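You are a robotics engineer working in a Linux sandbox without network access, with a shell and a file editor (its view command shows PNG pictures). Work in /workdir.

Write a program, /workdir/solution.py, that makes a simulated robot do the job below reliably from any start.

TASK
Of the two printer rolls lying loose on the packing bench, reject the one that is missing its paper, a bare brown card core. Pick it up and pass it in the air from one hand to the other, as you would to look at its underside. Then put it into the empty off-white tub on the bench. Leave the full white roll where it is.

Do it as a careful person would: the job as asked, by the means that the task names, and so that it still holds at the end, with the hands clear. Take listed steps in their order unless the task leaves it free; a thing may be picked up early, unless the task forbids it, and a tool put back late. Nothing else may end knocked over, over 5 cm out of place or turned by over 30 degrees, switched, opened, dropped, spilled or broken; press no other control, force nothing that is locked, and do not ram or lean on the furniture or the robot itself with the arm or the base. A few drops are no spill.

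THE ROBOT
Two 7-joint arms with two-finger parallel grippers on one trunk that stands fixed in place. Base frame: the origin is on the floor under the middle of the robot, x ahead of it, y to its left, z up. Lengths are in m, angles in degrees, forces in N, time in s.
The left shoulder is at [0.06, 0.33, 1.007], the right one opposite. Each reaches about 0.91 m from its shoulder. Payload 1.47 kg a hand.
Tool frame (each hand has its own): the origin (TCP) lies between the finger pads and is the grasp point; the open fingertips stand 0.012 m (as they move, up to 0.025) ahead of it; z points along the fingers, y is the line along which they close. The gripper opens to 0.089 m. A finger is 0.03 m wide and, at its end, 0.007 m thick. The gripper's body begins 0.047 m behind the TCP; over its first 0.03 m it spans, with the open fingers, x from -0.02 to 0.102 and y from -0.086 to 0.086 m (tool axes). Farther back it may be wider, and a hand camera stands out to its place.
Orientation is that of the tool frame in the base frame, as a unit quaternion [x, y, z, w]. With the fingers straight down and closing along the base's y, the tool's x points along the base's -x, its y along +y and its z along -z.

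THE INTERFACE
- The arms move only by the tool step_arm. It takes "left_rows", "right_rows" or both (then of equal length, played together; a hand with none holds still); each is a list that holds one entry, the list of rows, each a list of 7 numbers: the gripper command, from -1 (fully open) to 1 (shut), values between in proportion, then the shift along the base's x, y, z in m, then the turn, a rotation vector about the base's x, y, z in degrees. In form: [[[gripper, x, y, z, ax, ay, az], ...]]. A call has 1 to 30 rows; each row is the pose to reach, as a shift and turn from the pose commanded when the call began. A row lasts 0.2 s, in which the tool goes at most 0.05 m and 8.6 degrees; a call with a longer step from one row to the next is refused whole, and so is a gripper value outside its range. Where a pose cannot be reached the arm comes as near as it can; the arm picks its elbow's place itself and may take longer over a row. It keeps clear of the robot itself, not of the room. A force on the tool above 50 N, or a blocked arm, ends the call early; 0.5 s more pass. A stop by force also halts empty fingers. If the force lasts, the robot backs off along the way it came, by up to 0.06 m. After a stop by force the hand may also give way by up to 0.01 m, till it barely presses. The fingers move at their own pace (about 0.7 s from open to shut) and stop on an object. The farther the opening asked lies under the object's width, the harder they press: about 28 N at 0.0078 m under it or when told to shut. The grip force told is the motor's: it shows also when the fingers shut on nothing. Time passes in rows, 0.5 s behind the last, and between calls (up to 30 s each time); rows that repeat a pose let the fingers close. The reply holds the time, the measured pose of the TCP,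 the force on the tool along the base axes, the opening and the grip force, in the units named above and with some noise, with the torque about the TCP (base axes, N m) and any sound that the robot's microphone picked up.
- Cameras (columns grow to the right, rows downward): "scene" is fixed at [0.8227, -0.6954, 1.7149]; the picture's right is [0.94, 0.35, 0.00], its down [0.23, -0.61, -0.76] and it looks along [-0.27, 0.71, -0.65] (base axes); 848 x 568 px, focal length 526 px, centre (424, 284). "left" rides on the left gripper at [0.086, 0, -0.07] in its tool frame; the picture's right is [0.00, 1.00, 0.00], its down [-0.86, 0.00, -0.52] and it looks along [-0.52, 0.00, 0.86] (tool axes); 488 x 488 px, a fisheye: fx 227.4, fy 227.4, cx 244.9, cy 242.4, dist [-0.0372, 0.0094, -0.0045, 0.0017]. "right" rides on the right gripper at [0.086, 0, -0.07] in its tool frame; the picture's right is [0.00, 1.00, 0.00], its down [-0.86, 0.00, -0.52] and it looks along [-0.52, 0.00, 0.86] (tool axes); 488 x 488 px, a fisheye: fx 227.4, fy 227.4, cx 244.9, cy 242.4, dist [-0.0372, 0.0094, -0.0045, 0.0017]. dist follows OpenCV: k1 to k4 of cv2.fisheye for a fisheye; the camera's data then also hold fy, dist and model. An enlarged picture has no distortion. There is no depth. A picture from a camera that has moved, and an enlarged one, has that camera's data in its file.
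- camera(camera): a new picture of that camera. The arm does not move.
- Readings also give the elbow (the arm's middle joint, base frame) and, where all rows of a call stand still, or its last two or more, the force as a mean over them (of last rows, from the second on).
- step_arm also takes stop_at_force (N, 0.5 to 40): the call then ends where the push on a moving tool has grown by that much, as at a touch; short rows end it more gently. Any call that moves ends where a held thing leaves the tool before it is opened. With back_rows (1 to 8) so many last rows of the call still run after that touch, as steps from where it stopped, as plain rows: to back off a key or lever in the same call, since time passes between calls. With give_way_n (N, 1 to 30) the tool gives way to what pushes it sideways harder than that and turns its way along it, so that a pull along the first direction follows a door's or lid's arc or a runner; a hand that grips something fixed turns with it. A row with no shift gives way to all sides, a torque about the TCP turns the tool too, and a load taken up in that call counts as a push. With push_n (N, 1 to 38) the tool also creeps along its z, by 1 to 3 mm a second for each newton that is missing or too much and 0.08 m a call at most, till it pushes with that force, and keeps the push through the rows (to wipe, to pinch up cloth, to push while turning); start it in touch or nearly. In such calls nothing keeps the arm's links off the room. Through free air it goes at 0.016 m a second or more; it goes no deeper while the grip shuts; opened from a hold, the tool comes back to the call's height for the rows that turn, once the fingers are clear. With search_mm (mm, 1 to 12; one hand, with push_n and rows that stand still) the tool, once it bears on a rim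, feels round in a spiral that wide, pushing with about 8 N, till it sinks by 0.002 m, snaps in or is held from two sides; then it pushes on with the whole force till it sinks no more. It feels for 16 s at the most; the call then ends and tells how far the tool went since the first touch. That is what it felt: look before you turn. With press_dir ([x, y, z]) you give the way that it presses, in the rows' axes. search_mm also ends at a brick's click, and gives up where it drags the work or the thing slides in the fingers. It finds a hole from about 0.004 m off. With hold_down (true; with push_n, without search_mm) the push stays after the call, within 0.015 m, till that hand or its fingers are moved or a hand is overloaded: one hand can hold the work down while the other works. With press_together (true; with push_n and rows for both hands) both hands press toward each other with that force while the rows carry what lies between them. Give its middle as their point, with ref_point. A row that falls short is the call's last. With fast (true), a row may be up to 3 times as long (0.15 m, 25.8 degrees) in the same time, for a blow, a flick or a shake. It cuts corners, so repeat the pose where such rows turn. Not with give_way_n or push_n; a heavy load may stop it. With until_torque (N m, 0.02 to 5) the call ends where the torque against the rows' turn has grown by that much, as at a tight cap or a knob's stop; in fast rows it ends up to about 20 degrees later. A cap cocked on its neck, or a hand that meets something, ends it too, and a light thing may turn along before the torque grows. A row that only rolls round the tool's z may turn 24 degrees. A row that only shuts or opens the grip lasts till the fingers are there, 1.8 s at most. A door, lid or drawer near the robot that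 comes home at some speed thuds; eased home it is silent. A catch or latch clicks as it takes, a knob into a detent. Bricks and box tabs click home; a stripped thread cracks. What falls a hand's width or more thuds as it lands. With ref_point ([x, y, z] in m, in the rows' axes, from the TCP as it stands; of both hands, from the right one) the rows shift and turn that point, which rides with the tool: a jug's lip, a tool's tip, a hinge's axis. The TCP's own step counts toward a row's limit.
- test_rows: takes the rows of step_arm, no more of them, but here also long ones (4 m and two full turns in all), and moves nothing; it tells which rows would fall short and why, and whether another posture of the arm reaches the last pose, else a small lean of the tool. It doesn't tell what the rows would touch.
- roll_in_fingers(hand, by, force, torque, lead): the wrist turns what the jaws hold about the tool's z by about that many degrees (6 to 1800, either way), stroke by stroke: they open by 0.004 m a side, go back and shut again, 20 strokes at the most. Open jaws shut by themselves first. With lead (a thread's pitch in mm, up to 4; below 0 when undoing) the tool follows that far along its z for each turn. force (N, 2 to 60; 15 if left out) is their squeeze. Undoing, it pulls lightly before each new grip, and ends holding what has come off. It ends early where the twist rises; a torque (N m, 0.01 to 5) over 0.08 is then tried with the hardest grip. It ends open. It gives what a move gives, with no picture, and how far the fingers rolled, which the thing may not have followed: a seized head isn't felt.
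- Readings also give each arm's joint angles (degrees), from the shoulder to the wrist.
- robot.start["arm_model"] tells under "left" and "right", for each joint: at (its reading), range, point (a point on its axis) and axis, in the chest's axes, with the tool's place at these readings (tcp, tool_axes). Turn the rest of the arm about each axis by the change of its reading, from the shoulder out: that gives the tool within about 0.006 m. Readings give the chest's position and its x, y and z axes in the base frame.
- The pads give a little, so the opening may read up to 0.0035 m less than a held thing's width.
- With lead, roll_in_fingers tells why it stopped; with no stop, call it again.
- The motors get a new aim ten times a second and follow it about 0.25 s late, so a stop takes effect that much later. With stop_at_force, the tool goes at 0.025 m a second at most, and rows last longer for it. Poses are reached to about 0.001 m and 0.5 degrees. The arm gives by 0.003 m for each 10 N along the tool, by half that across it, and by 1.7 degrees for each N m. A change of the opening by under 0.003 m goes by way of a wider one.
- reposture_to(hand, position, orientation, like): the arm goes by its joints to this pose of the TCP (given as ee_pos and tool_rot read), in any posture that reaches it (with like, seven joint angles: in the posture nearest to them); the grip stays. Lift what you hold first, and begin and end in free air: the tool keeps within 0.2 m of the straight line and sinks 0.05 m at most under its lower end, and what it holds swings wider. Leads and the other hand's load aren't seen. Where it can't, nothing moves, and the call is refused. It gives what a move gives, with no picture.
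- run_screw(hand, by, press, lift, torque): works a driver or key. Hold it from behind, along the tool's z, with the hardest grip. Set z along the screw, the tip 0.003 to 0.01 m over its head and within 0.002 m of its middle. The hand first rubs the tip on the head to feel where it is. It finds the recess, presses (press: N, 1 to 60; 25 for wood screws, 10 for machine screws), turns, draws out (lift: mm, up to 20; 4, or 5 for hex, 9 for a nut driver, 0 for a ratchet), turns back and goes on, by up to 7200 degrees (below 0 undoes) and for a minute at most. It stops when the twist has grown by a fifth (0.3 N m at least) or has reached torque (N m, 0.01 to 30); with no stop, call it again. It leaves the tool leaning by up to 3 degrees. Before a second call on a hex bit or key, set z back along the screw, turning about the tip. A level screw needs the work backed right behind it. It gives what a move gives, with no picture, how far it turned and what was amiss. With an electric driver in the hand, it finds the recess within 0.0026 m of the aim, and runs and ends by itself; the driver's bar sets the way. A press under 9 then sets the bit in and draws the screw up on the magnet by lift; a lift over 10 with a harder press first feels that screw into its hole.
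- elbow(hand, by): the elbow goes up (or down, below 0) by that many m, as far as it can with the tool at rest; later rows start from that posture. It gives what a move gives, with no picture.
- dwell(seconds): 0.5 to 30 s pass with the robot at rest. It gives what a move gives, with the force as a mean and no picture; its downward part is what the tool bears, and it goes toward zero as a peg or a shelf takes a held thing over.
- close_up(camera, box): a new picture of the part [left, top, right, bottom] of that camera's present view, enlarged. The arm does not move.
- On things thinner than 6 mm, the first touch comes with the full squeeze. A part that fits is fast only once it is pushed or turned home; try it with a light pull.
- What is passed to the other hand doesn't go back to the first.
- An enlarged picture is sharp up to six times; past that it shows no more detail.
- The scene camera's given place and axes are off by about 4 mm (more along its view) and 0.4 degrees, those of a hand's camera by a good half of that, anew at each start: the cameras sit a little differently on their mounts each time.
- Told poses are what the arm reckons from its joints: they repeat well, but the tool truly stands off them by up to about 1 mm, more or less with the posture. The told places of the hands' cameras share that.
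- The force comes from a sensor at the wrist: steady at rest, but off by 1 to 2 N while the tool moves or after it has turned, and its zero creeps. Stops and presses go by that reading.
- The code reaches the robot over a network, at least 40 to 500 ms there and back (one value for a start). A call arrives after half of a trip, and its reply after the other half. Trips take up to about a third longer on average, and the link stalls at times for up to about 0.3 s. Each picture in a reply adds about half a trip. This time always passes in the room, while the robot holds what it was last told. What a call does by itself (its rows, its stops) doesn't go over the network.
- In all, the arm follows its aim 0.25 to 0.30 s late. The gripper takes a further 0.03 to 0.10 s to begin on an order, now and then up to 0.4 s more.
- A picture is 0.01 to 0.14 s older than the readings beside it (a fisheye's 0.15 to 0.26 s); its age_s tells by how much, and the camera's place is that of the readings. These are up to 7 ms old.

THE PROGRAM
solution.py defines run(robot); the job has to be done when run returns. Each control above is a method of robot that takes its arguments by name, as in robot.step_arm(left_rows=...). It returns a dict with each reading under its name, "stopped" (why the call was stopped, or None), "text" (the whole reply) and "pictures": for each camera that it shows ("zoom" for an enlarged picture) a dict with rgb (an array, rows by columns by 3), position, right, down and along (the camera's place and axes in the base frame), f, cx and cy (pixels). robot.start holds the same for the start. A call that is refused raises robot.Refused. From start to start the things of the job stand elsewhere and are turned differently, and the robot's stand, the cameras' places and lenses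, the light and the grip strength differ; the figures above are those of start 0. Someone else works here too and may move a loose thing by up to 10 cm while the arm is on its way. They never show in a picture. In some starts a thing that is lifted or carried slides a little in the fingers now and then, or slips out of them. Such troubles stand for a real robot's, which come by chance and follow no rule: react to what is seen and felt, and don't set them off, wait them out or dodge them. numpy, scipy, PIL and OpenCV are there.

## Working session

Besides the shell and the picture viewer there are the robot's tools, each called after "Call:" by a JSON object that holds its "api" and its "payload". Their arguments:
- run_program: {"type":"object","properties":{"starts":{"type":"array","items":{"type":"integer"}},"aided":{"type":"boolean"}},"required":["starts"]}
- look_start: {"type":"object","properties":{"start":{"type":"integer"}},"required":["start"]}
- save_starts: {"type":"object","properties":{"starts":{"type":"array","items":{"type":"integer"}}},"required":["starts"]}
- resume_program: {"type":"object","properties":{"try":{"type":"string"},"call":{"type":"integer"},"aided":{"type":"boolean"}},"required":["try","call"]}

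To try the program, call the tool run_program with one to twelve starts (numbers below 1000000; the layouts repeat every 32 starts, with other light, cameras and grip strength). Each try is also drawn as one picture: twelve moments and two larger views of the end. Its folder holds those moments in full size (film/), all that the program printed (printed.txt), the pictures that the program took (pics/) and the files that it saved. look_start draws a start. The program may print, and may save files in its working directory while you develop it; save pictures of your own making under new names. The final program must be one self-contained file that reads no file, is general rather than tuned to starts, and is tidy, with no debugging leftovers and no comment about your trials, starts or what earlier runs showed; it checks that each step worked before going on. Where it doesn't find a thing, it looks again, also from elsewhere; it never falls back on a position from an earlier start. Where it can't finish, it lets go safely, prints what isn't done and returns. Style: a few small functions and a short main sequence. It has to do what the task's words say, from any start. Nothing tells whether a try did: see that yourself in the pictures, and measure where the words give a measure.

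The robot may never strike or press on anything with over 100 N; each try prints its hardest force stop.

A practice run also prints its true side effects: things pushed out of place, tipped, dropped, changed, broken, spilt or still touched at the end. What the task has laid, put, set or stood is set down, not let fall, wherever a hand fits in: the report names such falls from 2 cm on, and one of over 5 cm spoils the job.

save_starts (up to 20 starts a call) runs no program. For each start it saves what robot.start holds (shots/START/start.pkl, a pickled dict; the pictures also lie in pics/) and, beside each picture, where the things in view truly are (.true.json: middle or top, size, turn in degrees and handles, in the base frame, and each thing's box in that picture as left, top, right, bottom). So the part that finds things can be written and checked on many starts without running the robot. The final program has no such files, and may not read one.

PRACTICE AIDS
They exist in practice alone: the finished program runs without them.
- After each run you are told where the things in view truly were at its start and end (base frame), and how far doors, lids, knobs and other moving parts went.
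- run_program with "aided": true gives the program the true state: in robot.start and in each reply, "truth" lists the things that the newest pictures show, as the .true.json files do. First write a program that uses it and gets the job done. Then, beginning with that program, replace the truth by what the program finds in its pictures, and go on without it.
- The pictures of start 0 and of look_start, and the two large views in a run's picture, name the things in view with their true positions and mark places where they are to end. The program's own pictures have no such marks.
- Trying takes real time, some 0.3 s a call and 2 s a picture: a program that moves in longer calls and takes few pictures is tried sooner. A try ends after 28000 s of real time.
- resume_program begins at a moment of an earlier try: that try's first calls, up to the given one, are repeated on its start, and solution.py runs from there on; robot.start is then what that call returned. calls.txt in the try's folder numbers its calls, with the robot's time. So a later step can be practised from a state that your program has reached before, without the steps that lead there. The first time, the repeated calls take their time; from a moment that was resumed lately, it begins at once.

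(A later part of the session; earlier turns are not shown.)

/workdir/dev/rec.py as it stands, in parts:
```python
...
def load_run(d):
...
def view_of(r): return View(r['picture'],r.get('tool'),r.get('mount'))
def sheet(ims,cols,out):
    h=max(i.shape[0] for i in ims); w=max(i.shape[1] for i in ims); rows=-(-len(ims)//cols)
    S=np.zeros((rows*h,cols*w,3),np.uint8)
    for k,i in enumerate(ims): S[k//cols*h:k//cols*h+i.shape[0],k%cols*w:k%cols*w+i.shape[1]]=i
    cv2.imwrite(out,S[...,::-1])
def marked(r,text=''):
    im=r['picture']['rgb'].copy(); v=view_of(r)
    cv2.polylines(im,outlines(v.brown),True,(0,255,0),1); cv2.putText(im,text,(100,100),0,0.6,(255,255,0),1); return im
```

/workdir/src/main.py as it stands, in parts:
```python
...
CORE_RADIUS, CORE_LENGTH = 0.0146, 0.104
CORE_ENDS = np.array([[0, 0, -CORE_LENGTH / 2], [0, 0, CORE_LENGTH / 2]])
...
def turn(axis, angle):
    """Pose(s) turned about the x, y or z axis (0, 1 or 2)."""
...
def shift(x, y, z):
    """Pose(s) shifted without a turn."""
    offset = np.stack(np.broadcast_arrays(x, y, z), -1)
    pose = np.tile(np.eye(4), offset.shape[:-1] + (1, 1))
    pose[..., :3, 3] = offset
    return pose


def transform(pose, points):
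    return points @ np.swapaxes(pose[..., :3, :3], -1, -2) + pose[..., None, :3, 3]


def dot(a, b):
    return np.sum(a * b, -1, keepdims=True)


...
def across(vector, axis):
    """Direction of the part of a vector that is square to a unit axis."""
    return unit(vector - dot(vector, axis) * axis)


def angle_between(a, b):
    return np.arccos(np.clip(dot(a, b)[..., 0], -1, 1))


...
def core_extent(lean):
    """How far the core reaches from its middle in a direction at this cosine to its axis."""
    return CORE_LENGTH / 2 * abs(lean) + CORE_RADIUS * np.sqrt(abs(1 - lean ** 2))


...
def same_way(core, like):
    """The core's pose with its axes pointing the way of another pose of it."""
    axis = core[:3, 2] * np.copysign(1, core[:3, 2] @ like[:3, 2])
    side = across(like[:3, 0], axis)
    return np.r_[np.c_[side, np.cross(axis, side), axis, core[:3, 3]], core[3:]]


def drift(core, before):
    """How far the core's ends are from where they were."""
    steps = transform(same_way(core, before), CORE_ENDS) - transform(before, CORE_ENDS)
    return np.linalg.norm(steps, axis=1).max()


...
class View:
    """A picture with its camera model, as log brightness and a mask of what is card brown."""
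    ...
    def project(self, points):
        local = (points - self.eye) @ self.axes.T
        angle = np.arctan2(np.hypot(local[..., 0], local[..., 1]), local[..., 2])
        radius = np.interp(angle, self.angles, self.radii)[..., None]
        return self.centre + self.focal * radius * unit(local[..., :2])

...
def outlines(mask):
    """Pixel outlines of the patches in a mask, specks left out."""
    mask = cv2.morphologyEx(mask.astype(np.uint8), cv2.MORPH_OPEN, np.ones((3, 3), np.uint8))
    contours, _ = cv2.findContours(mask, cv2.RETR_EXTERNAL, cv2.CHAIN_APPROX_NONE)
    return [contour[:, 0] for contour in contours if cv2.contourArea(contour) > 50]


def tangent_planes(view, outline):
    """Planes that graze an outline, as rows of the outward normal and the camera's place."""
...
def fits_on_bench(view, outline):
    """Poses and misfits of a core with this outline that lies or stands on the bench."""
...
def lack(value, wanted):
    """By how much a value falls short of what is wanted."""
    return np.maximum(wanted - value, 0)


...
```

Call:
{"api": "run_program", "payload": {"starts": [0,1,2,3,4,5,6,7,8,9], "aided": true}}

```text
start 0: the program ran to its end; ended at 190 s after 73 calls; force stops 0; side effects: none; picture: runs/016_start0/film.png
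truly, at the start (base frame, m): spent card core middle [0.829, 0.23, 0.895], turned 58.0 degrees; white tub middle [0.749, -0.226, 0.98], turned -152.0 degrees
truly, at the end (base frame, m): spent card core middle [0.749, -0.227, 0.936], turned -111.0 degrees; white tub middle [0.749, -0.226, 0.98], turned -152.0 degrees; paper roll middle [0.821, 0.4, 0.92], turned -90.0 degrees
truly, parts that move: print button slides from 0 (shut) to 5 (open) mm: -0 at the start, -0 to -0 on the way, -0 at the end; printer lid turns from 0 (shut) to 100 (open) degrees: -0 at the start, -0 to -0 on the way, -0 at the end; start button slides from 0 (shut) to 5 (open) mm: -0 at the start, -0 to -0 on the way, -0 at the end; main switch turns from 0 (shut) to 90 (open) degrees: 90 at the start, 90 to 90 on the way, 90 at the end; stop button slides from 0 (shut) to 5 (open) mm: -0 at the start, -0 to -0 on the way, -0 at the end; reset button slides from 0 (shut) to 5 (open) mm: -0 at the start, -0 to -0 on the way, -0 at the end; emergency stop button slides from 0 (shut) to 13 (open) mm: 0 at the start, 0 to 0 on the way, 0 at the end
FAKE move 0.04 -0.02
Setback: the core is no longer where it was seen.
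Setback: the core is no longer where it was seen.
FAKE slide left -0.001 -0.17
FAKE slide right -0.008 -0.27
157.1 right stopped in row 11 (right hand): the force on the tool changed by as much as was asked; the []
Setback: the right hand stopped short (stopped in row 11 (right hand): the force on the tool changed by as much as was asked; the commanded pose now lies on the row's line, as far along as the tool got).
175.8 right stopped in row 11 (right hand): the force on the tool changed by as much as was asked; the []
Done: the core was passed from hand to hand and is in the tub.
t 190 cpu 38

start 1: the program ran to its end; ended at 190 s after 70 calls; force stops 0; side effects: none; picture: runs/016_start1/film.png
truly, at the start (base frame, m): spent card core middle [0.681, 0.368, 0.895], turned -4.0 degrees; white tub middle [0.707, -0.176, 0.98], turned 163.0 degrees
truly, at the end (base frame, m): spent card core middle [0.673, -0.207, 0.899], turned -21.0 degrees; white tub middle [0.707, -0.176, 0.98], turned 163.0 degrees; paper roll middle [0.58, 0.45, 0.92], turned -90.0 degrees
truly, parts that move: print button slides from 0 (shut) to 5 (open) mm: -0 at the start, -0 to -0 on the way, -0 at the end; printer lid turns from 0 (shut) to 100 (open) degrees: -0 at the start, -0 to -0 on the way, -0 at the end; kitchen scale tare button slides from 0 (shut) to 2 (open) mm: -0 at the start, -0 to -0 on the way, -0 at the end; start button slides from 0 (shut) to 5 (open) mm: -0 at the start, -0 to -0 on the way, -0 at the end; stop button slides from 0 (shut) to 5 (open) mm: -0 at the start, -0 to -0 on the way, -0 at the end; main switch turns from 0 (shut) to 90 (open) degrees: 90 at the start, 90 to 90 on the way, 90 at the end; reset button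 slides from 0 (shut) to 5 (open) mm: -0 at the start, -0 to -0 on the way, -0 at the end; emergency stop button slides from 0 (shut) to 13 (open) mm: 0 at the start, 0 to 0 on the way, 0 at the end
FAKE move 0.06 0.01
FAKE slide left 0.006 -0.13
FAKE slide right 0.008 -0.11
117.5 right stopped in row 11 (right hand): the force on the tool changed by as much as was asked; the []
Setback: the right hand stopped short (stopped in row 11 (right hand): the force on the tool changed by as much as was asked; the commanded pose now lies on the row's line, as far along as the tool got).
140.8 right stopped in row 11 (right hand): the force on the tool changed by as much as was asked; the []
Setback: the right hand stopped short (stopped in row 11 (right hand): the force on the tool changed by as much as was asked; the commanded pose now lies on the row's line, as far along as the tool got).
159.6 right stopped in row 11 (right hand): the force on the tool changed by as much as was asked; the []
Setback: the right hand stopped short (stopped in row 11 (right hand): the force on the tool changed by as much as was asked; the commanded pose now lies on the row's line, as far along as the tool got).
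178.2 right stopped in row 11 (right hand): the force on the tool changed by as much as was asked; the []
180.2 right stopped in row 8 (right hand): the held thing left the tool; the commanded pose is now the []
Setback: the core has slipped out of the right hand.
Done: the core was passed from hand to hand and is in the tub.
t 190 cpu 39

start 2: the program ran to its end; ended at 111 s after 45 calls; force stops 0; side effects: none; picture: runs/016_start2/film.png
truly, at the start (base frame, m): spent card core middle [0.655, 0.206, 0.895], turned 63.0 degrees; white tub middle [0.832, -0.048, 0.98], turned 45.0 degrees
truly, at the end (base frame, m): spent card core middle [0.819, -0.097, 0.936], turned 15.0 degrees; white tub middle [0.832, -0.048, 0.98], turned 45.0 degrees; paper roll middle [0.72, 0.358, 0.92], turned -90.0 degrees
truly, parts that move: print button slides from 0 (shut) to 5 (open) mm: -0 at the start, -0 to -0 on the way, -0 at the end; printer lid turns from 0 (shut) to 100 (open) degrees: -0 at the start, -0 to -0 on the way, -0 at the end; start button slides from 0 (shut) to 5 (open) mm: -0 at the start, -0 to -0 on the way, -0 at the end; main switch turns from 0 (shut) to 90 (open) degrees: 90 at the start, 90 to 90 on the way, 90 at the end
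FAKE move 0.01 0.06
FAKE slide left 0.001 0.28
FAKE slide right -0.003 0.26
Done: the core was passed from hand to hand and is in the tub.
t 111 cpu 22

start 3: the program ran to its end; ended at 126 s after 45 calls; force stops 0; side effects: none; picture: runs/016_start3/film.png
truly, at the start (base frame, m): spent card core middle [0.579, 0.195, 0.895], turned -56.0 degrees; white tub middle [0.582, -0.175, 0.98], turned 78.0 degrees
truly, at the end (base frame, m): spent card core middle [0.588, -0.165, 0.936], turned 38.0 degrees; white tub middle [0.582, -0.175, 0.98], turned 78.0 degrees; paper roll middle [0.654, 0.35, 0.92], turned -90.0 degrees
truly, parts that move: print button slides from 0 (shut) to 5 (open) mm: -0 at the start, -0 to -0 on the way, -0 at the end; kitchen scale tare button slides from 0 (shut) to 2 (open) mm: -0 at the start, -0 to -0 on the way, -0 at the end; printer lid turns from 0 (shut) to 100 (open) degrees: -0 at the start, -0 to -0 on the way, -0 at the end; start button slides from 0 (shut) to 5 (open) mm: -0 at the start, -0 to -0 on the way, -0 at the end; stop button slides from 0 (shut) to 5 (open) mm: -0 at the start, -0 to -0 on the way, -0 at the end; main switch turns from 0 (shut) to 90 (open) degrees: 90 at the start, 90 to 90 on the way, 90 at the end
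FAKE move 0.01 -0.04
FAKE slide left 0.000 -0.30
FAKE slide right 0.001 -0.10
Done: the core was passed from hand to hand and is in the tub.
t 126 cpu 21

start 4: the program ran to its end; ended at 134 s after 50 calls; force stops 0; side effects: none; picture: runs/016_start4/film.png
truly, at the start (base frame, m): spent card core middle [0.732, 0.232, 0.895], turned 0.0 degrees; white tub middle [0.74, -0.183, 0.98], turned -84.0 degrees
truly, at the end (base frame, m): spent card core middle [0.775, -0.188, 0.936], turned -65.0 degrees; white tub middle [0.74, -0.183, 0.98], turned -84.0 degrees; paper roll middle [0.622, 0.4, 0.92], turned -90.0 degrees
truly, parts that move: print button slides from 0 (shut) to 5 (open) mm: -0 at the start, -0 to -0 on the way, -0 at the end; printer lid turns from 0 (shut) to 100 (open) degrees: -0 at the start, -0 to -0 on the way, -0 at the end; kitchen scale tare button slides from 0 (shut) to 2 (open) mm: -0 at the start, -0 to -0 on the way, -0 at the end; main switch turns from 0 (shut) to 90 (open) degrees: 90 at the start, 90 to 90 on the way, 90 at the end; start button slides from 0 (shut) to 5 (open) mm: -0 at the start, -0 to -0 on the way, -0 at the end; stop button slides from 0 (shut) to 5 (open) mm: -0 at the start, -0 to -0 on the way, -0 at the end; reset button slides from 0 (shut) to 5 (open) mm: -0 at the start, -0 to -0 on the way, -0 at the end; emergency stop button slides from 0 (shut) to 13 (open) mm: 0 at the start, 0 to 0 on the way, 0 at the end
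FAKE move -0.02 -0.06
FAKE slide left 0.008 0.20
FAKE slide right -0.007 0.18
Done: the core was passed from hand to hand and is in the tub.
t 134 cpu 22

start 5: the program ran to its end; ended at 140 s after 50 calls; force stops 0; side effects: none; picture: runs/016_start5/film.png
truly, at the start (base frame, m): spent card core middle [0.834, 0.248, 0.895], turned 151.0 degrees; white tub middle [0.814, -0.004, 0.98], turned -104.0 degrees
truly, at the end (base frame, m): spent card core middle [0.788, 0.019, 0.936], turned 77.0 degrees; white tub middle [0.814, -0.004, 0.98], turned -104.0 degrees; paper roll middle [0.82, 0.384, 0.92], turned -90.0 degrees
truly, parts that move: print button slides from 0 (shut) to 5 (open) mm: -0 at the start, -0 to -0 on the way, -0 at the end; printer lid turns from 0 (shut) to 100 (open) degrees: -0 at the start, -0 to -0 on the way, -0 at the end; kitchen scale tare button slides from 0 (shut) to 2 (open) mm: -0 at the start, -0 to -0 on the way, -0 at the end
FAKE move -0.09 0.01
FAKE slide left -0.002 0.02
FAKE slide right 0.007 -0.13
Done: the core was passed from hand to hand and is in the tub.
t 140 cpu 28

start 6: the program ran to its end; ended at 143 s after 53 calls; force stops 0; side effects: none; picture: runs/016_start6/film.png
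truly, at the start (base frame, m): spent card core middle [0.714, 0.194, 0.895], turned -16.0 degrees; white tub middle [0.683, -0.334, 0.98], turned -165.0 degrees
truly, at the end (base frame, m): spent card core middle [0.717, -0.327, 0.936], turned -18.0 degrees; white tub middle [0.683, -0.334, 0.98], turned -165.0 degrees; paper roll middle [0.689, 0.3, 0.92], turned -90.0 degrees
truly, parts that move: kitchen scale tare button slides from 0 (shut) to 2 (open) mm: -0 at the start, -0 to -0 on the way, -0 at the end; print button slides from 0 (shut) to 5 (open) mm: -0 at the start, -0 to -0 on the way, -0 at the end; printer lid turns from 0 (shut) to 100 (open) degrees: -0 at the start, -0 to -0 on the way, -0 at the end; start button slides from 0 (shut) to 5 (open) mm: -0 at the start, -0 to -0 on the way, -0 at the end; main switch turns from 0 (shut) to 90 (open) degrees: 90 at the start, 90 to 90 on the way, 90 at the end
FAKE move 0.06 0.07
Setback: the core is no longer where it was seen.
FAKE slide left -0.008 0.10
FAKE slide right 0.002 0.06
Done: the core was passed from hand to hand and is in the tub.
t 143 cpu 23

start 7: the program ran to its end; ended at 120 s after 52 calls; force stops 0; side effects: none; picture: runs/016_start7/film.png
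truly, at the start (base frame, m): spent card core middle [0.675, 0.347, 0.895], turned -152.0 degrees; white tub middle [0.808, 0.006, 0.98], turned -150.0 degrees
truly, at the end (base frame, m): spent card core middle [0.781, -0.02, 0.936], turned -97.0 degrees; white tub middle [0.808, 0.006, 0.98], turned -150.0 degrees; paper roll middle [0.72, 0.496, 0.92], turned -90.0 degrees
truly, parts that move: print button slides from 0 (shut) to 5 (open) mm: -0 at the start, -0 to -0 on the way, -0 at the end; printer lid turns from 0 (shut) to 100 (open) degrees: -0 at the start, -0 to -0 on the way, -0 at the end; start button slides from 0 (shut) to 5 (open) mm: -0 at the start, -0 to -0 on the way, -0 at the end; stop button slides from 0 (shut) to 5 (open) mm: -0 at the start, -0 to -0 on the way, -0 at the end; main switch turns from 0 (shut) to 90 (open) degrees: 90 at the start, 90 to 90 on the way, 90 at the end
FAKE move 0.01 -0.07
FAKE slide left -0.003 0.12
FAKE slide right 0.003 0.24
Done: the core was passed from hand to hand and is in the tub.
t 120 cpu 27

start 8: the program ran to its end; ended at 134 s after 51 calls; force stops 0; side effects: none; picture: runs/016_start8/film.png
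truly, at the start (base frame, m): spent card core middle [0.625, 0.185, 0.895], turned 34.0 degrees; white tub middle [0.667, -0.081, 0.98], turned 118.0 degrees
truly, at the end (base frame, m): spent card core middle [0.651, -0.039, 0.936], turned -175.0 degrees; white tub middle [0.667, -0.081, 0.98], turned 118.0 degrees; paper roll middle [0.64, 0.35, 0.92], turned -90.0 degrees
truly, parts that move: print button slides from 0 (shut) to 5 (open) mm: -0 at the start, -0 to -0 on the way, -0 at the end; printer lid turns from 0 (shut) to 100 (open) degrees: -0 at the start, -0 to -0 on the way, -0 at the end; start button slides from 0 (shut) to 5 (open) mm: -0 at the start, -0 to -0 on the way, -0 at the end
FAKE move -0.04 0.09
FAKE slide left 0.011 0.09
FAKE slide right -0.011 -0.11
Done: the core was passed from hand to hand and is in the tub.
t 134 cpu 28

start 9: the program ran to its end; ended at 142 s after 54 calls; force stops 0; side effects: none; picture: runs/016_start9/film.png
truly, at the start (base frame, m): spent card core middle [0.665, 0.16, 0.895], turned 138.0 degrees; white tub middle [0.79, -0.217, 0.98], turned -102.0 degrees
truly, at the end (base frame, m): spent card core middle [0.798, -0.203, 0.936], turned -70.0 degrees; white tub middle [0.79, -0.217, 0.98], turned -102.0 degrees; paper roll middle [0.773, 0.3, 0.92], turned -90.0 degrees
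truly, parts that move: kitchen scale tare button slides from 0 (shut) to 2 (open) mm: -0 at the start, -0 to -0 on the way, -0 at the end; print button slides from 0 (shut) to 5 (open) mm: -0 at the start, -0 to -0 on the way, -0 at the end; printer lid turns from 0 (shut) to 100 (open) degrees: -0 at the start, -0 to -0 on the way, -0 at the end; start button slides from 0 (shut) to 5 (open) mm: -0 at the start, -0 to -0 on the way, -0 at the end; stop button slides from 0 (shut) to 5 (open) mm: -0 at the start, -0 to -0 on the way, -0 at the end; main switch turns from 0 (shut) to 90 (open) degrees: 90 at the start, 90 to 90 on the way, 90 at the end; reset button slides from 0 (shut) to 5 (open) mm: -0 at the start, -0 to -0 on the way, -0 at the end
FAKE move 0.02 0.10
Setback: the core is no longer where it was seen.
FAKE slide left -0.010 0.23
FAKE slide right 0.004 0.01
Done: the core was passed from hand to hand and is in the tub.
t 142 cpu 25
```

```bash
cd /workdir && for s in 0 1; do echo == $s; cat runs/016_start$s/log.txt; grep right runs/016_start$s/moves.txt | tail -16 | cut -c1-150; done
```

```text
== 0
 18.4 tub2: tub err[-1, -2, 0] s=[1.36 0.32]
 18.4 roll: roll err[0, -4, 3] s=[0.81 0.16]
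 18.4 core: core err[-2, -1, 0, -1]
 32.0 core: core=None
 41.4 tub2: tub err[-2, -2, 0] s=[1.37 0.32]
 41.4 roll: roll err[0, -2, 3] s=[0.81 0.14]
 41.4 core: core err[0, 2, 0, -1]
 53.0 core: core=None
 61.3 tub2: tub err[-2, -2, 0] s=[1.37 0.59]
 61.3 roll: roll err[0, -2, 3] s=[0.81 0.15]
 61.3 core: core err[0, 0, 0, 1]
 72.2 core: core err[1, 0, 0, -1]
 78.8 tub1: tub err[2, -1, 0] s=[0.73 0.34]
 78.8 held1: core err[-2, -2, -1, 0] slid=0.012 misfit=0.001
100.9 tub1: tub err[2, -1, 0] s=[0.73 0.34]
100.9 held2: core err[-1, -1, 0, 0] slid=0.013 misfit=0.001
115.7 tub1: tub err[2, -1, 0] s=[0.73 0.35]
115.7 held2: core err[1, -4, 0, -1] slid=0.005 misfit=0.001
131.9 tub1: tub err[2, -1, 0] s=[0.75 0.36]
131.9 lower: gap=0.001
138.6 tub2: tub err[1, -3, 0] s=[1.09 0.93]
138.6 held1: core err[-7, -20, 22, 22] slid=0.023 misfit=0.002
138.6 lower: gap=0.004
144.0 tub2: tub err[0, -2, 0] s=[1.02 0.96]
144.0 held1: core err[-9, -8, 29, 38] slid=0.001 misfit=0.002
160.1 tub1: tub err[2, -1, 1] s=[0.65 0.35]
160.1 lower: gap=0.012
164.0 tub2: tub err[0, -1, 0] s=[1.21 0.75]
164.0 held1: core err[-7, -23, 25, 24] slid=0.003 misfit=0.002
185.4 tub2: tub err[0, -2, 0] s=[1.35 0.67]
185.4 peek: ok=1
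100.9 right n17 [0.7537, 0.047, 1.0641] [10 37 19 71 37 30 31] f[-0.1, -3.0, 0.3] gaps 0.0293 13.0 0.0455 0.1 None [] [([0.79, 0.138, 0.994], -84.0, 2
107.4 right n17 [0.5478, -0.1995, 1.2188] [  2 -24  10 120   8  38  -5] f[-0.6, -2.4, -0.2] gaps 0.0293 12.8 0.0455 0.0 None [] [([0.79, 0.138, 0.994]
115.7 right n17 [0.7598, 0.0311, 1.0643] [ 9 39 18 68 40 37 25] f[0.0, -3.3, 0.1] gaps 0.0293 13.1 0.0455 0.1 None [] [([0.788, 0.124, 0.999], -86.0, 
120.4 right n4 [0.7862, 0.0822, 1.0245] [16 52 15 52 35 36 30] f[0.2, 0.1, 0.2] gaps 0.0293 13.2 0.0455 0.1 None [] [([0.788, 0.124, 0.999], -86.0, 32
121.8 right n3 [0.7862, 0.0822, 1.0245] [16 53 15 52 35 36 30] f[-0.2, 0.0, 0.0] gaps 0.0293 13.3 0.0293 13.0 None [] [([0.788, 0.124, 0.999], -86.0, 
138.6 right n17 [0.7602, -0.2249, 1.1817] [11 18 -6 75 15 45 52] f[-0.8, 0.8, -0.4] gaps 0.0887 0.1 0.0287 11.9 None [] [([0.779, -0.199, 1.144], -119
144.0 right n8 [0.7989, -0.2219, 1.234] [ 17  27 -10  59  -5  47  40] f[-0.6, 0.8, -0.6] gaps 0.0887 0.0 0.0287 12.3 None [] [([0.821, -0.214, 1.192],
157.1 right n13 [0.7549, -0.2359, 0.9864] [12 32 -4 74 -4 54 18] f[-0.6, 0.2, 0.6] gaps 0.0887 0.0 0.0287 11.4 stopped in row 11 (right hand): the for
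160.1 right n12 [0.7997, -0.2225, 1.2337] [ 16  27 -10  59  -5  46  40] f[-0.2, -0.3, -0.3] gaps 0.0887 0.1 0.0287 11.7 None [] [([0.821, -0.213, 1.18
164.0 right n7 [0.7529, -0.2264, 1.1942] [12 16 -6 77 12 44 53] f[0.3, -0.4, -0.2] gaps 0.0887 0.1 0.0287 11.8 None [] [([0.771, -0.199, 1.155], -124.
175.8 right n12 [0.7579, -0.2318, 0.9877] [11 31 -3 77 -2 50 16] f[-0.6, 0.6, 0.2] gaps 0.0887 0.0 0.0287 11.6 stopped in row 11 (right hand): the for
177.2 right n3 [0.7578, -0.2319, 0.9875] [11 31 -3 77 -2 50 16] f[-0.2, 0.5, -0.1] gaps 0.0887 0.1 0.038 0.1 None [] [([0.749, -0.227, 0.936], -111.0,
180.2 right n12 [0.7532, -0.227, 1.1934] [11 16 -6 77 12 45 53] f[-0.1, 0.1, -0.2] gaps 0.0887 0.1 0.038 0.0 None [] [([0.749, -0.227, 0.936], -111.0,
183.8 right n14 [0.675, -0.2333, 1.1463] [10  6 -1 90  0 54  0] f[-0.9, -0.3, -0.4] gaps 0.0887 0.0 0.038 0.0 None [] [([0.749, -0.227, 0.936], -111.0
185.4 right n3 [0.6751, -0.2332, 1.1462] [10  6 -1 90  0 54  0] f[-0.6, 0.0, -0.2] gaps 0.0887 0.1 0.0887 0.1 None [] [([0.749, -0.227, 0.936], -111.0
190.1 right n7 [0.5468, -0.2001, 1.2197] [ 13 -24   1 120   0  37   0] f[-0.9, 0.2, -0.7] gaps 0.0887 0.1 0.0887 0.1 None [] [([0.749, -0.227, 0.936],
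== 1
 18.0 tub2: tub err[-3, -1, 0] s=[1.07 0.86]
 18.0 roll: roll err[0, -1, 3] s=[0.64 0.18]
 18.0 core: core err[-1, 4, 0, 0]
 27.9 core: core err[0, 1, 0, 1]
 30.4 core: core err[0, 1, 0, 0]
 37.5 tub1: tub err[6, 5, 0] s=[0.56 0.29]
 37.5 held1: core err[0, 1, 0, 0] slid=0.012 misfit=0.0
 53.6 tub1: tub err[6, 5, 0] s=[0.6  0.29]
 53.6 held2: core err[0, 0, 0, 0] slid=0.012 misfit=0.0
 71.1 tub1: tub err[6, 5, 0] s=[0.6 0.3]
 71.1 held2: core err[1, -3, -1, 0] slid=0.004 misfit=0.001
 89.3 tub1: tub err[6, 5, 0] s=[0.6 0.3]
 89.3 lower: gap=0.001
 97.7 tub2: tub err[-1, -1, 0] s=[1.05 0.82]
 97.7 held1: core err[6, 15, 28, -19] slid=0.039 misfit=0.003
 97.7 lower: gap=0.002
103.8 tub2: tub err[0, -2, 0] s=[1.01 0.79]
103.8 held1: core err[-11, 16, 26, -24] slid=0.001 misfit=0.002
120.6 tub1: tub err[5, 5, 1] s=[0.5  0.26]
120.6 lower: gap=0.003
123.6 tub2: tub err[0, -1, 0] s=[1.   0.83]
123.6 held1: core err[-12, 21, 28, -27] slid=0.002 misfit=0.002
123.6 lower: gap=0.003
127.6 tub2: tub err[0, -1, 0] s=[1.11 0.82]
127.6 held1: core err[-8, 22, 19, -24] slid=0.005 misfit=0.004
143.9 tub1: tub err[6, 5, 0] s=[0.49 0.28]
143.9 lower: gap=0.008
147.7 tub2: tub err[0, -1, 0] s=[0.92 0.79]
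147.7 held1: core err[-11, 28, 31, -30] slid=0.003 misfit=0.003
162.5 tub1: tub err[6, 5, 0] s=[0.51 0.31]
162.5 lower: gap=0.003
165.7 tub2: tub err[0, -1, 0] s=[0.95 0.83]
165.7 held1: core err[-7, 31, 34, -34] slid=0.007 misfit=0.003
184.2 tub2: tub err[-1, -1, 0] s=[1.19 0.65]
184.2 peek: ok=1
103.8 right n7 [0.6996, -0.1809, 1.2397] [  1   6  14  84 -13  44 -39] f[0.3, 0.0, -0.2] gaps 0.0887 0.1 0.0287 8.3 None [] [([0.726, -0.196, 1.198], 
117.5 right n13 [0.7041, -0.1691, 0.9895] [ 1 24 15 88 -5 49 -2] f[-0.5, -0.5, 0.7] gaps 0.0887 0.2 0.0287 7.2 stopped in row 11 (right hand): the for
120.6 right n12 [0.6997, -0.18, 1.2398] [ -1   6  17  84 -14  44 -38] f[-0.2, 0.1, -0.4] gaps 0.0887 0.1 0.0287 8.0 None [] [([0.726, -0.198, 1.197], 
123.6 right n2 [0.6992, -0.1832, 1.2397] [  0   6  17  85 -16  44 -37] f[-0.2, 0.1, -0.3] gaps 0.0887 0.0 0.0287 8.0 None [] [([0.726, -0.202, 1.198],
127.6 right n2 [0.6995, -0.199, 1.2336] [  2   8  16  81 -27  52 -35] f[0.0, 0.5, -0.3] gaps 0.0887 0.0 0.0287 8.1 None [] [([0.724, -0.226, 1.195], -
140.8 right n13 [0.7055, -0.1701, 0.9921] [ 1 24 15 86 -7 51 -2] f[-0.5, -0.4, -0.7] gaps 0.0887 0.1 0.0287 7.3 stopped in row 11 (right hand): the fo
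143.9 right n12 [0.6986, -0.1987, 1.2337] [  2   8  15  82 -26  51 -35] f[-0.2, 0.0, -0.5] gaps 0.0887 0.0 0.0284 7.1 None [] [([0.721, -0.232, 1.192]
147.7 right n2 [0.716, -0.1755, 1.1949] [  2  11  16  84 -21  44 -36] f[-0.3, -0.1, -0.2] gaps 0.0887 0.1 0.0284 6.4 None [] [([0.739, -0.203, 1.15], 
159.6 right n12 [0.7155, -0.1713, 0.9926] [ 3 26 12 84 -7 50 -1] f[-0.3, -0.2, -0.3] gaps 0.0887 0.0 0.0284 6.7 stopped in row 11 (right hand): the fo
162.5 right n11 [0.7148, -0.1754, 1.1947] [  3  11  15  84 -21  45 -35] f[-0.1, 0.0, -0.4] gaps 0.0887 0.0 0.0281 6.2 None [] [([0.734, -0.205, 1.151]
165.7 right n2 [0.7129, -0.1887, 1.188] [  2  10  14  86 -21  45 -31] f[0.2, 0.1, -0.2] gaps 0.0887 0.0 0.0281 6.2 None [] [([0.73, -0.218, 1.143], -3
178.2 right n12 [0.7089, -0.1705, 0.9883] [ 3 26 12 84 -4 52 -2] f[-0.2, -0.1, -0.4] gaps 0.0887 0.1 0.0281 5.4 stopped in row 11 (right hand): the fo
180.2 right n11 [0.7115, -0.1811, 1.0944] [  3  16  13  87 -13  48 -16] f[-0.5, -1.0, 0.9] gaps 0.0887 0.0 0.0245 0.1 stopped in row 8 (right hand): t
182.2 right n6 [0.6364, -0.1872, 1.1475] [ 1  1 12 96  0 53  0] f[-0.4, -0.3, 0.3] gaps 0.0887 0.1 0.0248 0.1 None [] [([0.673, -0.207, 0.899], -21.0,
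184.2 right n3 [0.6365, -0.1869, 1.1476] [ 1  1 12 96  0 53  0] f[0.0, -0.3, 0.0] gaps 0.0887 0.1 0.0884 0.0 None [] [([0.673, -0.207, 0.899], -21.0, 
190.1 right n11 [0.4026, -0.2, 1.2201] [  9 -52   6 136  11  49  -9] f[-0.2, -0.2, -0.3] gaps 0.0887 0.1 0.0884 0.0 None [] [([0.673, -0.207, 0.899], 
```

```bash
cd /workdir && cat > dev/t18.py <<'E'
exec(open('/workdir/dev/rec.py').read())
ims=[]
for s,sel in ((0,(1,3,5)),(6,(1,)),(9,(1,))):
    R=[r for r in load_run('runs/016_start%d'%s) if r['camera']=='left']
    for k in sel:
        r=R[k]; v=view_of(r)
        print(s,k,r['t'],[(len(tangent_planes(v,o)),round(cv2.contourArea(o)/cv2.contourArea(cv2.convexHull(o)),2),[round(1000*m,1) for p,m in fits_on_bench(v,o)]) for o in outlines(v.brown) if cv2.contourArea(o)>300])
        ims.append(marked(r,'%d %d'%(s,k)))
R=[r for r in load_run('runs/016_start1') if r['camera']=='right' and r['holds']]
ims.append(marked(R[0],'1 right'))
sheet(ims,3,'/tmp/a.png')
E
OMP_NUM_THREADS=1 python3 dev/t18.py
```

```text
0 1 32.0 [(48, 0.66, [])]
0 3 53.0 [(48, 0.66, [])]
0 5 72.2 [(48, 0.97, [np.float64(20.8), np.float64(0.6), np.float64(0.6), np.float64(0.6)])]
6 1 29.1 [(15, 0.93, []), (48, 0.91, [np.float64(34.7), np.float64(22.0), np.float64(25.6), np.float64(27.7)]), (48, 0.88, [np.float64(25.4), np.float64(22.3), np.float64(23.1), np.float64(23.2)])]
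9 1 30.1 [(48, 0.74, [np.float64(34.9), np.float64(24.1), np.float64(21.6), np.float64(17.3)])]
```

View /tmp/a.png

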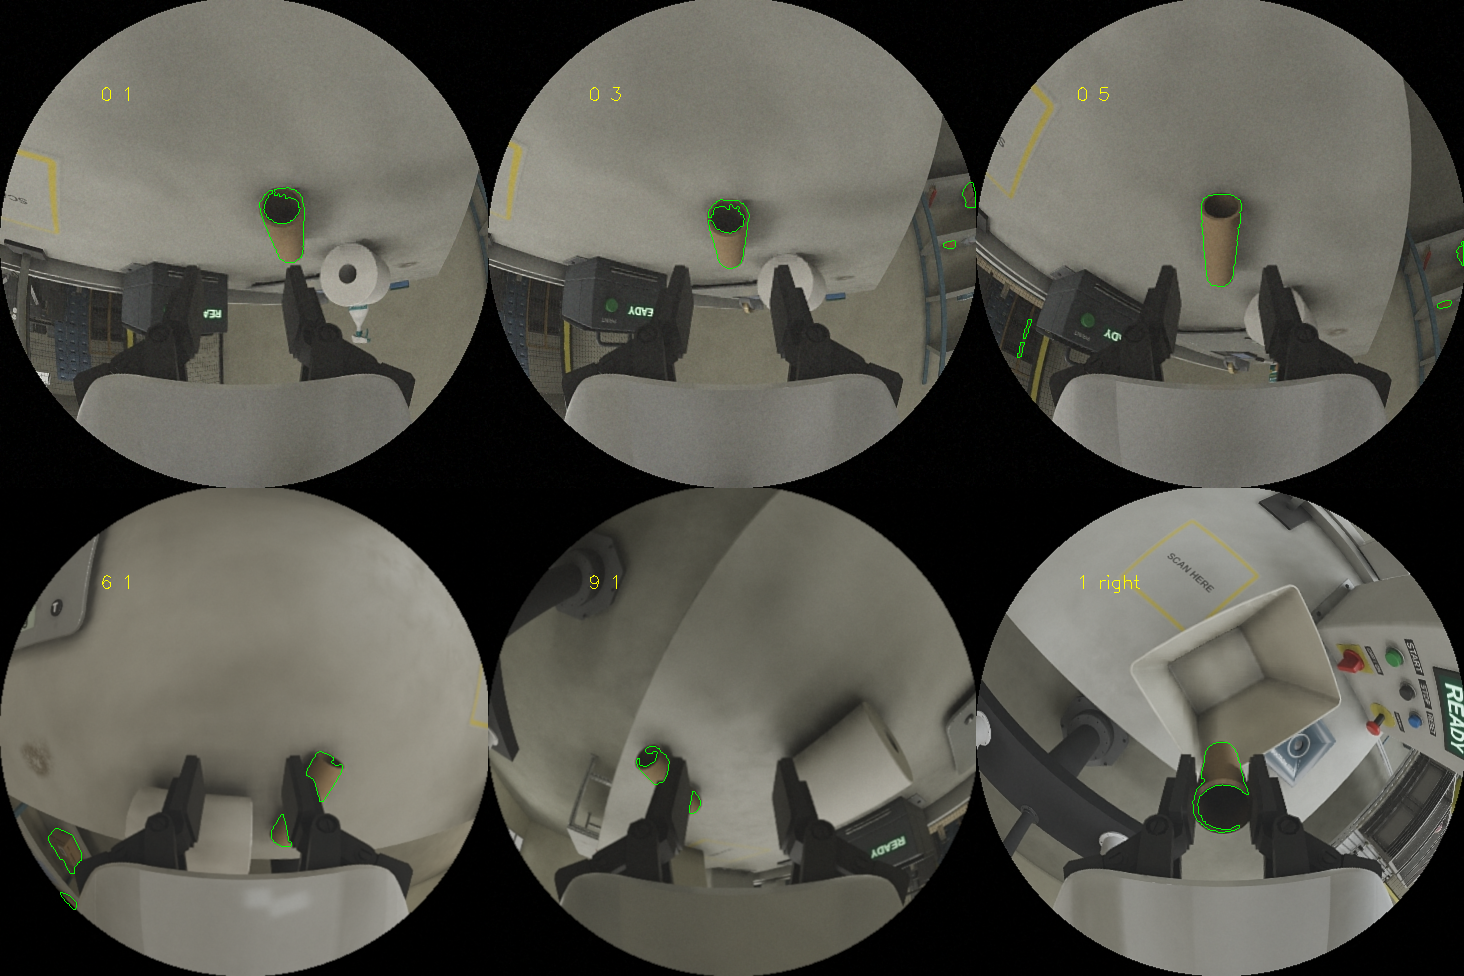

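```bash
cd /workdir && grep -h "held1" runs/014_*/log.txt | awk '$1>60' | cut -c1-80; cat > dev/t19.py <<'E'
exec(open('/workdir/dev/rec.py').read())
S=[]
for d in sorted(glob.glob('runs/01[2356]_*')):
    try: R=load_run(d)
    except Exception as x: print(d,x); continue
    for k,r in enumerate(R):
        if 'check' in r and 'spent card core' in r['T']:
            _,n,tool,load=r['check']; t=r['T']['spent card core']
            rs=R[k-n+1:k+1]
            if r['camera']=='scene': rs=[R[k-1]]
            S.append(dict(run=d,t=r['t'],views=[(q['picture'],q['tool'],q['mount']) for q in rs],tool=tool,load=load,truth=t,kind=rs[0]['camera']+str(n)))
pickle.dump(S,open('dev/held.pkl','wb'))
import collections; print(collections.Counter(s['kind'] for s in S)); print(S[0]['truth'])
E
OMP_NUM_THREADS=1 python3 dev/t19.py
```

```text
 73.1 held1: core at[822, -121, 1166, 52] slid=0.004 misfit=0.001
 73.4 held1: core at[755, -225, 1163, -78] slid=0.005 misfit=0.001
 80.2 held1: core at[883, -348, 1162, -23] slid=0.002 misfit=0.001
 85.9 held1: core at[885, -344, 1163, -23] slid=0.002 misfit=0.001
 95.8 held1: core at[781, -103, 1134, -62] slid=0.024 misfit=0.003
102.1 held1: core at[717, -76, 1153, -64] slid=0.003 misfit=0.002
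 82.2 held1: core at[721, 8, 1167, -2] slid=0.004 misfit=0.001
 80.3 held1: core at[654, -184, 1163, 107] slid=0.012 misfit=0.001
100.8 held1: core at[871, -192, 1165, -38] slid=0.005 misfit=0.0
 77.2 held1: core at[799, -104, 1149, -64] slid=0.006 misfit=0.002
 81.9 held1: core at[804, -128, 1151, -61] slid=0.004 misfit=0.002
 76.3 held1: core at[842, -118, 1166, 49] slid=0.005 misfit=0.0
 81.3 held1: core at[729, -223, 1159, 56] slid=0.006 misfit=0.001
 85.0 held1: core at[805, -176, 1159, 53] slid=0.006 misfit=0.0
 80.5 held1: core at[810, -202, 1154, 62] slid=0.003 misfit=0.0
Counter({'left1': 52, 'right1': 47, 'left2': 44})
{'name': 'spent card core', 'centre': [0.777, 0.246, 0.955], 'size': [0.104, 0.029, 0.029], 'yaw': 101.0, 'tilt': 17, 'foot_top_z': [0.936, 0.973]}
```

```bash
cd /workdir && cat > dev/t20.py <<'E'
exec(open('/workdir/dev/rec.py').read())
S=pickle.load(open('dev/held.pkl','rb'))
def true_load(s):
    t=s['truth']; y,ti=np.radians([t['yaw'],t['tilt']]); best=None
    h=(t['foot_top_z'][1]-t['foot_top_z'][0])/2
    c=np.linalg.inv(s['tool'])@np.r_[t['centre'],1]
    for a in np.radians(np.arange(0,180,0.25)):
        ax=s['tool'][:3,:3]@[np.sin(a),0,np.cos(a)]
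        e=abs(core_extent(ax[2])-h)*20+abs(ax[0]*np.sin(y)-ax[1]*np.cos(y))+0.03*(1-abs(np.dot([np.sin(a),0,np.cos(a)],s['load'][:3,2])))
        if best is None or e<best[0]: best=(e,a)
    return same_way(shift(c[0],0,c[2])@turn(1,best[1]),s['load']),best[0]
out=[]
for s in S:
    L,e=true_load(s); s['true']=L; s['e']=e
    s['V']=[]
    for p,t,m in s['views']:
        v=View(p,t,m); spine=transform(s['tool']@L,np.linspace(*CORE_ENDS,25)); px=v.project(spine).tolist()
        parts=[o for o in outlines(v.brown) if any(cv2.pointPolygonTest(o,q,True)>-8 for q in px)]
        if parts: s['V'].append(tangent_planes(v,np.concatenate(parts)))
    del s['views']
pickle.dump(S,open('dev/held2.pkl','wb'))
for s in S:
    if s['kind']=='right1' and s['run'][5:8] in('015','016'):
        P=s['V'][0]; c=s['tool']@s['true']; lean=P[:,:3]@c[:3,2]; sight=c[:3,3]-P[:,3:]
        over=dot(P[:,:3],sight)[:,0]+core_extent(lean); db=(np.sign(lean)*(sight@c[:3,2])<-CORE_LENGTH/2)&(abs(lean)>0.08)
        print(s['run'],s['t'],'e%.2f'%s['e'],np.rint(1000*s['true'][[0,2],3]),int(np.degrees(np.arctan2(s['true'][0,2],s['true'][2,2]))),'near',db.sum(),np.round(1000*np.percentile(over[db],[10,50,90]),1) if db.any() else '','far',np.round(1000*np.percentile(over[~db],[10,50,90]),1))
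E
OMP_NUM_THREADS=1 python3 dev/t20.py
```

```text
runs/015_start48 79.5 e0.03 [-16.  47.] -25 near 27 [-1.5 -1.  -0.4] far [-1.7 -1.1 -0.7]
runs/015_start49 75.2 e0.02 [-18.  45.] -25 near 26 [-5.6 -0.8 -0.2] far [-0.6  0.6  0.9]
runs/016_start0 138.6 e0.02 [-19.  46.] -27 near 26 [-1.1 -0.2  0.1] far [-1.5 -1.3 -0.5]
runs/016_start0 144.0 e0.05 [-19.  46.] -27 near 26 [-1.  -0.8 -0.4] far [-1.9 -1.1 -0.4]
runs/016_start0 164.0 e0.04 [-22.  46.] -25 near 26 [-0.7  0.2  0.6] far [-1.5 -0.9 -0.3]
runs/016_start1 97.7 e0.02 [-20.  47.] -25 near 25 [-0.1  0.2  2.5] far [-1.  -0.4  0.3]
runs/016_start1 103.8 e0.07 [-20.  47.] -24 near 25 [-0.4  0.1  2.9] far [-0.8 -0.2  0.4]
runs/016_start1 123.6 e0.07 [-23.  48.] -22 near 25 [0.1 0.6 2.5] far [-2.3 -0.5 -0.1]
runs/016_start1 127.6 e0.06 [-23.  48.] -22 near 25 [ 2.3  7.8 15.8] far [-1.1  0.3  1.3]
runs/016_start1 147.7 e0.07 [-30.  49.] -19 near 25 [0.4 0.6 0.8] far [-0.8 -0.1  0.6]
runs/016_start1 165.7 e0.07 [-33.  46.] -18 near 25 [0.4 1.  1.2] far [-1.9 -0.8  0.4]
runs/016_start2 81.1 e0.03 [-20.  47.] -31 near 27 [-1.5 -1.1  0.5] far [-5.  -3.7 -0.3]
runs/016_start2 85.5 e0.01 [-19.  47.] -27 near 27 [-0.3  0.4  2. ] far [-1.9 -0.5  0.7]
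runs/016_start3 91.5 e0.06 [-17.  43.] -20 near 26 [-0.4  3.3  4.8] far [-2.3  2.8  3.7]
runs/016_start3 97.1 e0.05 [-16.  44.] -23 near 26 [-0.4  1.3  2.5] far [-1.5  1.5  2.1]
runs/016_start4 101.4 e0.01 [-16.  51.] -24 near 25 [ 4.7 13.2 21.3] far [-1.  -0.4  0.9]
runs/016_start4 106.5 e0.04 [-17.  52.] -24 near 26 [ 2.3  8.7 17.4] far [-1.4 -1.2 -0.4]
runs/016_start5 110.3 e0.02 [-15.  48.] -29 near 27 [-5.3 -3.5  1.2] far [-7.5 -5.9  0.1]
runs/016_start5 115.3 e0.02 [-14.  48.] -21 near 25 [-0.3 -0.   0.6] far [-1.2 -0.5  0.3]
runs/016_start6 114.3 e0.01 [-17.  47.] -27 near 26 [-0.6 -0.1  0.1] far [-1.1 -0.6 -0.4]
runs/016_start7 94.5 e0.02 [-18.  47.] -29 near 26 [-1.2 -1.  -0.1] far [-5.  -4.  -0.1]
runs/016_start7 98.7 e0.01 [-17.  46.] -26 near 26 [-0.1  0.5  1.1] far [-2.2 -1.6 -0.8]
runs/016_start8 103.1 e0.05 [-20.  44.] -31 near 27 [ 1.1  6.7 14.9] far [-1.6 -0.8  0.1]
runs/016_start8 108.6 e0.08 [-20.  44.] -31 near 27 [ 1.8  7.8 17.1] far [-0.4  0.2  0.4]
runs/016_start9 114.7 e0.02 [-18.  45.] -28 near 27 [-0.1  1.4  3. ] far [-1.7 -1.5 -0.9]
```

```bash
cd /workdir && cat > dev/t21.py <<'E'
exec(open('/workdir/dev/rec.py').read())
S=[s for s in pickle.load(open('dev/held2.pkl','rb')) if s['V']]
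def fit(planes,tool,load,pull,bw,dil,fs=0.001):
    pose_of=lambda n: tool@shift(n[0],0,n[1])@turn(1,n[2])@load
    def over(n,w):
        c=pose_of(n); lean=planes[:,:3]@c[:3,2]; sight=c[:3,3]-planes[:,3:]
        o=dot(planes[:,:3],sight)[:,0]+core_extent(lean)+dil
        db=(np.sign(lean)*(sight@c[:3,2])<-CORE_LENGTH/2)&(abs(lean)>0.08)
        return np.where(db&(o>0),w*o,o)
    b=least_squares(lambda n:np.r_[over(n,bw),n*pull],np.zeros(3),loss='soft_l1',f_scale=fs,x_scale='jac').x
    return np.linalg.inv(tool)@pose_of(b),abs(over(b,1)).mean()
V=[((.3,.3,.02),.1,0),((1,1,.04),.1,0),((3,3,.1),.1,0),((.3,.3,.02),.1,.0008),((1,1,.04),.1,.0008),((3,3,.1),.1,.0008),((1,1,.04),.03,.0008),((3,3,.1),.03,.0008),((3,3,.04),.03,.0008),((6,6,.1),.03,.0008)]
for pull,bw,dil in V:
    o='%-28s'%str((pull,bw,dil))
    for kind in ('left1','left2','right1'):
        o+=' |'+kind
        for amp in (0,1):
            rng=np.random.default_rng(1); E=[]
            for s in S:
                if s['kind']!=kind: continue
                d,a=amp*rng.uniform(-.015,.015),amp*rng.uniform(-.3,.3)
                L=shift(0,0,.012)@turn(1,a)@shift(0,0,-.012)@s['true']@shift(0,0,d)
                r,m=fit(np.concatenate(s['V']),s['tool'],L,np.array(pull),bw,dil)
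                if m>0.006: r=L
                E.append(1000*drift(r,s['true']))
            o+=' %s'%np.rint(np.percentile(E,[50,90,100])).astype(int)
    print(o,flush=True)
E
OMP_NUM_THREADS=1 python3 dev/t21.py
```

```text
((0.3, 0.3, 0.02), 0.1, 0)   |left1 [ 4  5 10] [ 6 15 28] |left2 [ 3  8 11] [ 3  8 12] |right1 [ 5 10 19] [ 7 31 45]
((1, 1, 0.04), 0.1, 0)       |left1 [ 2  5 10] [ 6 18 35] |left2 [ 2  8 10] [ 2  8 11] |right1 [ 2  9 14] [ 8 29 44]
((3, 3, 0.1), 0.1, 0)        |left1 [2 5 8] [ 7 18 27] |left2 [2 7 9] [ 4  8 13] |right1 [ 1  9 14] [ 9 24 36]
((0.3, 0.3, 0.02), 0.1, 0.0008) |left1 [ 4  7 12] [ 7 16 41] |left2 [ 3  9 11] [ 4  9 12] |right1 [ 3 10 25] [ 7 28 47]
((1, 1, 0.04), 0.1, 0.0008)  |left1 [ 3  7 11] [ 8 17 32] |left2 [ 3  9 11] [ 4  9 12] |right1 [ 1  7 13] [ 8 26 41]
((3, 3, 0.1), 0.1, 0.0008)   |left1 [2 6 9] [ 8 17 25] |left2 [ 3  8 10] [ 5  9 14] |right1 [ 1  7 13] [ 9 23 32]
((1, 1, 0.04), 0.03, 0.0008) |left1 [ 3  7 11] [ 8 17 32] |left2 [ 3  9 11] [ 4  9 12] |right1 [ 1  7 13] [ 9 26 41]
((3, 3, 0.1), 0.03, 0.0008)  |left1 [ 2  6 10] [ 8 17 25] |left2 [ 3  8 10] [ 5 10 15] |right1 [ 1  7 13] [ 9 23 33]
((3, 3, 0.04), 0.03, 0.0008) |left1 [ 3  7 11] [ 8 25 60] |left2 [ 3  8 10] [ 5  9 14] |right1 [ 1  7 13] [ 9 20 33]
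((6, 6, 0.1), 0.03, 0.0008)  |left1 [ 2  7 10] [ 8 20 33] |left2 [ 2  8 10] [ 6 12 18] |right1 [ 1  7 12] [ 9 22 26]
```

```bash
cd /workdir && cat > dev/t22.py <<'E'
exec(open('/workdir/dev/rec.py').read())
S=[s for s in pickle.load(open('dev/held2.pkl','rb')) if s['V']]
def fit(planes,tool,load,pull,bw,dil,starts):
    pose_of=lambda n: tool@shift(n[0],0,n[1])@turn(1,n[2])@load
    def over(n,w):
        c=pose_of(n); axis=c[:3,2]; N=planes[:,:3]; lean=N@axis; sight=c[:3,3]-planes[:,3:]
        o=dot(N,sight)[:,0]+core_extent(lean)+dil
        near=(np.sign(lean)*(sight@axis)<-CORE_LENGTH/2)
        front=across(-sight,axis)
        lit=np.arccos(CORE_RADIUS/np.maximum(-dot(sight,front)[:,0],CORE_RADIUS))
        hid=near*CORE_RADIUS*np.sqrt(abs(1-lean**2))*(1-np.cos(lack(lit,angle_between(across(N,axis),front))))
        return o-(1-w)*np.clip(o,0,hid)
    b=min((least_squares(lambda n:np.r_[over(n,bw),n*pull],(0,0,a),loss='soft_l1',f_scale=.001,x_scale='jac') for a in starts),key=lambda r:r.cost).x
    return np.linalg.inv(tool)@pose_of(b),abs(over(b,bw)).mean()
one,three=(0,),(-.3,0,.3)
V=[((.3,.3,.02),.1,0,one),((1,1,.04),.1,0,one),((1,1,.04),.1,0,three),((1,1,.04),.1,0.0006,one),((1,1,.04),.1,0.0006,three),((1,1,.04),.03,0.0006,three),((2,2,.04),.03,0.0006,three),((2,2,.04),.03,0,three)]
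for pull,bw,dil,st in V:
    o='%-34s'%str((pull,bw,dil,len(st)))
    for kind in ('left1','left2','right1'):
        o+=' |'+kind
        for amp in (0,1):
            rng=np.random.default_rng(1); E=[]
            for s in S:
                if s['kind']!=kind: continue
                d,a=amp*rng.uniform(-.015,.015),amp*rng.uniform(-.3,.3)
                L=shift(0,0,.012)@turn(1,a)@shift(0,0,-.012)@s['true']@shift(0,0,d)
                r,m=fit(np.concatenate(s['V']),s['tool'],L,np.array(pull),bw,dil,st)
                if m>0.006: r=L
                E.append(1000*drift(r,s['true']))
            o+=' %s'%np.rint(np.percentile(E,[50,90,100])).astype(int)
    print(o,flush=True)
E
OMP_NUM_THREADS=1 python3 dev/t22.py
```

```text
((0.3, 0.3, 0.02), 0.1, 0, 1)      |left1 [ 4  6 10] [ 5 16 38] |left2 [ 3  8 11] [ 3  8 13] |right1 [ 5  9 20] [ 7 30 50]
((1, 1, 0.04), 0.1, 0, 1)          |left1 [ 2  5 10] [ 6 18 35] |left2 [ 2  8 10] [ 2  8 13] |right1 [ 2  9 16] [ 7 30 48]
((1, 1, 0.04), 0.1, 0, 3)          |left1 [ 2  5 10] [ 6 15 27] |left2 [ 2  8 11] [ 2  8 13] |right1 [ 2  9 16] [ 7 13 29]
((1, 1, 0.04), 0.1, 0.0006, 1)     |left1 [ 3  7 11] [ 6 17 33] |left2 [ 3  8 11] [ 3  8 13] |right1 [ 2  8 16] [ 7 28 48]
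((1, 1, 0.04), 0.1, 0.0006, 3)     |left1 [ 3  7 11] [ 6 16 33] |left2 [ 3  8 13] [ 3  8 13] |right1 [ 2  8 16] [ 6 13 28]
((1, 1, 0.04), 0.03, 0.0006, 3)    |left1 [ 3  7 11] [ 6 16 33] |left2 [ 3  8 11] [ 3  8 13] |right1 [ 1  7 16] [ 6 13 28]
((2, 2, 0.04), 0.03, 0.0006, 3)    |left1 [ 3  6 11] [ 6 16 61] |left2 [ 3  8 13] [ 3  8 13] |right1 [ 1  8 13] [ 6 13 28]
((2, 2, 0.04), 0.03, 0, 3)         |left1 [ 2  6 10] [ 6 16 49] |left2 [ 2  8 10] [ 3  8 11] |right1 [ 2  9 14] [ 7 14 23]
```

```bash
cd /workdir && python3 - <<'E'
s=open('dev/t21.py').read()
s=s.replace("b=least_squares(lambda n:np.r_[over(n,bw),n*pull],np.zeros(3),loss='soft_l1',f_scale=fs,x_scale='jac').x","b=min((least_squares(lambda n:np.r_[over(n,bw),n*pull],(0,0,a),loss='soft_l1',f_scale=fs,x_scale='jac') for a in (-.3,0,.3)),key=lambda r:r.cost).x")
import re
s=re.sub(r"V=\[\(\(.*\n","V=[((.3,.3,.02),.1,0),((1,1,.04),.1,0),((2,2,.04),.1,0),((1.5,1.5,.06),.1,0),((2,2,.08),.1,0)]\n",s)
open('dev/t23.py','w').write(s)
E
OMP_NUM_THREADS=1 python3 dev/t23.py
```

```text
((0.3, 0.3, 0.02), 0.1, 0)   |left1 [ 4  5 10] [ 6 15 28] |left2 [ 4  8 11] [ 3  8 13] |right1 [ 5 10 19] [ 6 12 27]
((1, 1, 0.04), 0.1, 0)       |left1 [ 2  5 10] [ 6 15 27] |left2 [ 2  8 10] [ 2  8 11] |right1 [ 2  9 14] [ 7 13 28]
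((2, 2, 0.04), 0.1, 0)       |left1 [ 2  6 10] [ 7 17 23] |left2 [ 2  8 10] [ 3  8 11] |right1 [ 2  9 14] [ 7 15 27]
((1.5, 1.5, 0.06), 0.1, 0)   |left1 [2 5 9] [ 6 17 26] |left2 [ 2  8 10] [ 2  8 11] |right1 [ 2  9 14] [ 7 14 23]
((2, 2, 0.08), 0.1, 0)       |left1 [2 5 9] [ 7 17 25] |left2 [ 2  8 10] [ 3  8 11] |right1 [ 2  9 14] [ 7 15 27]
```

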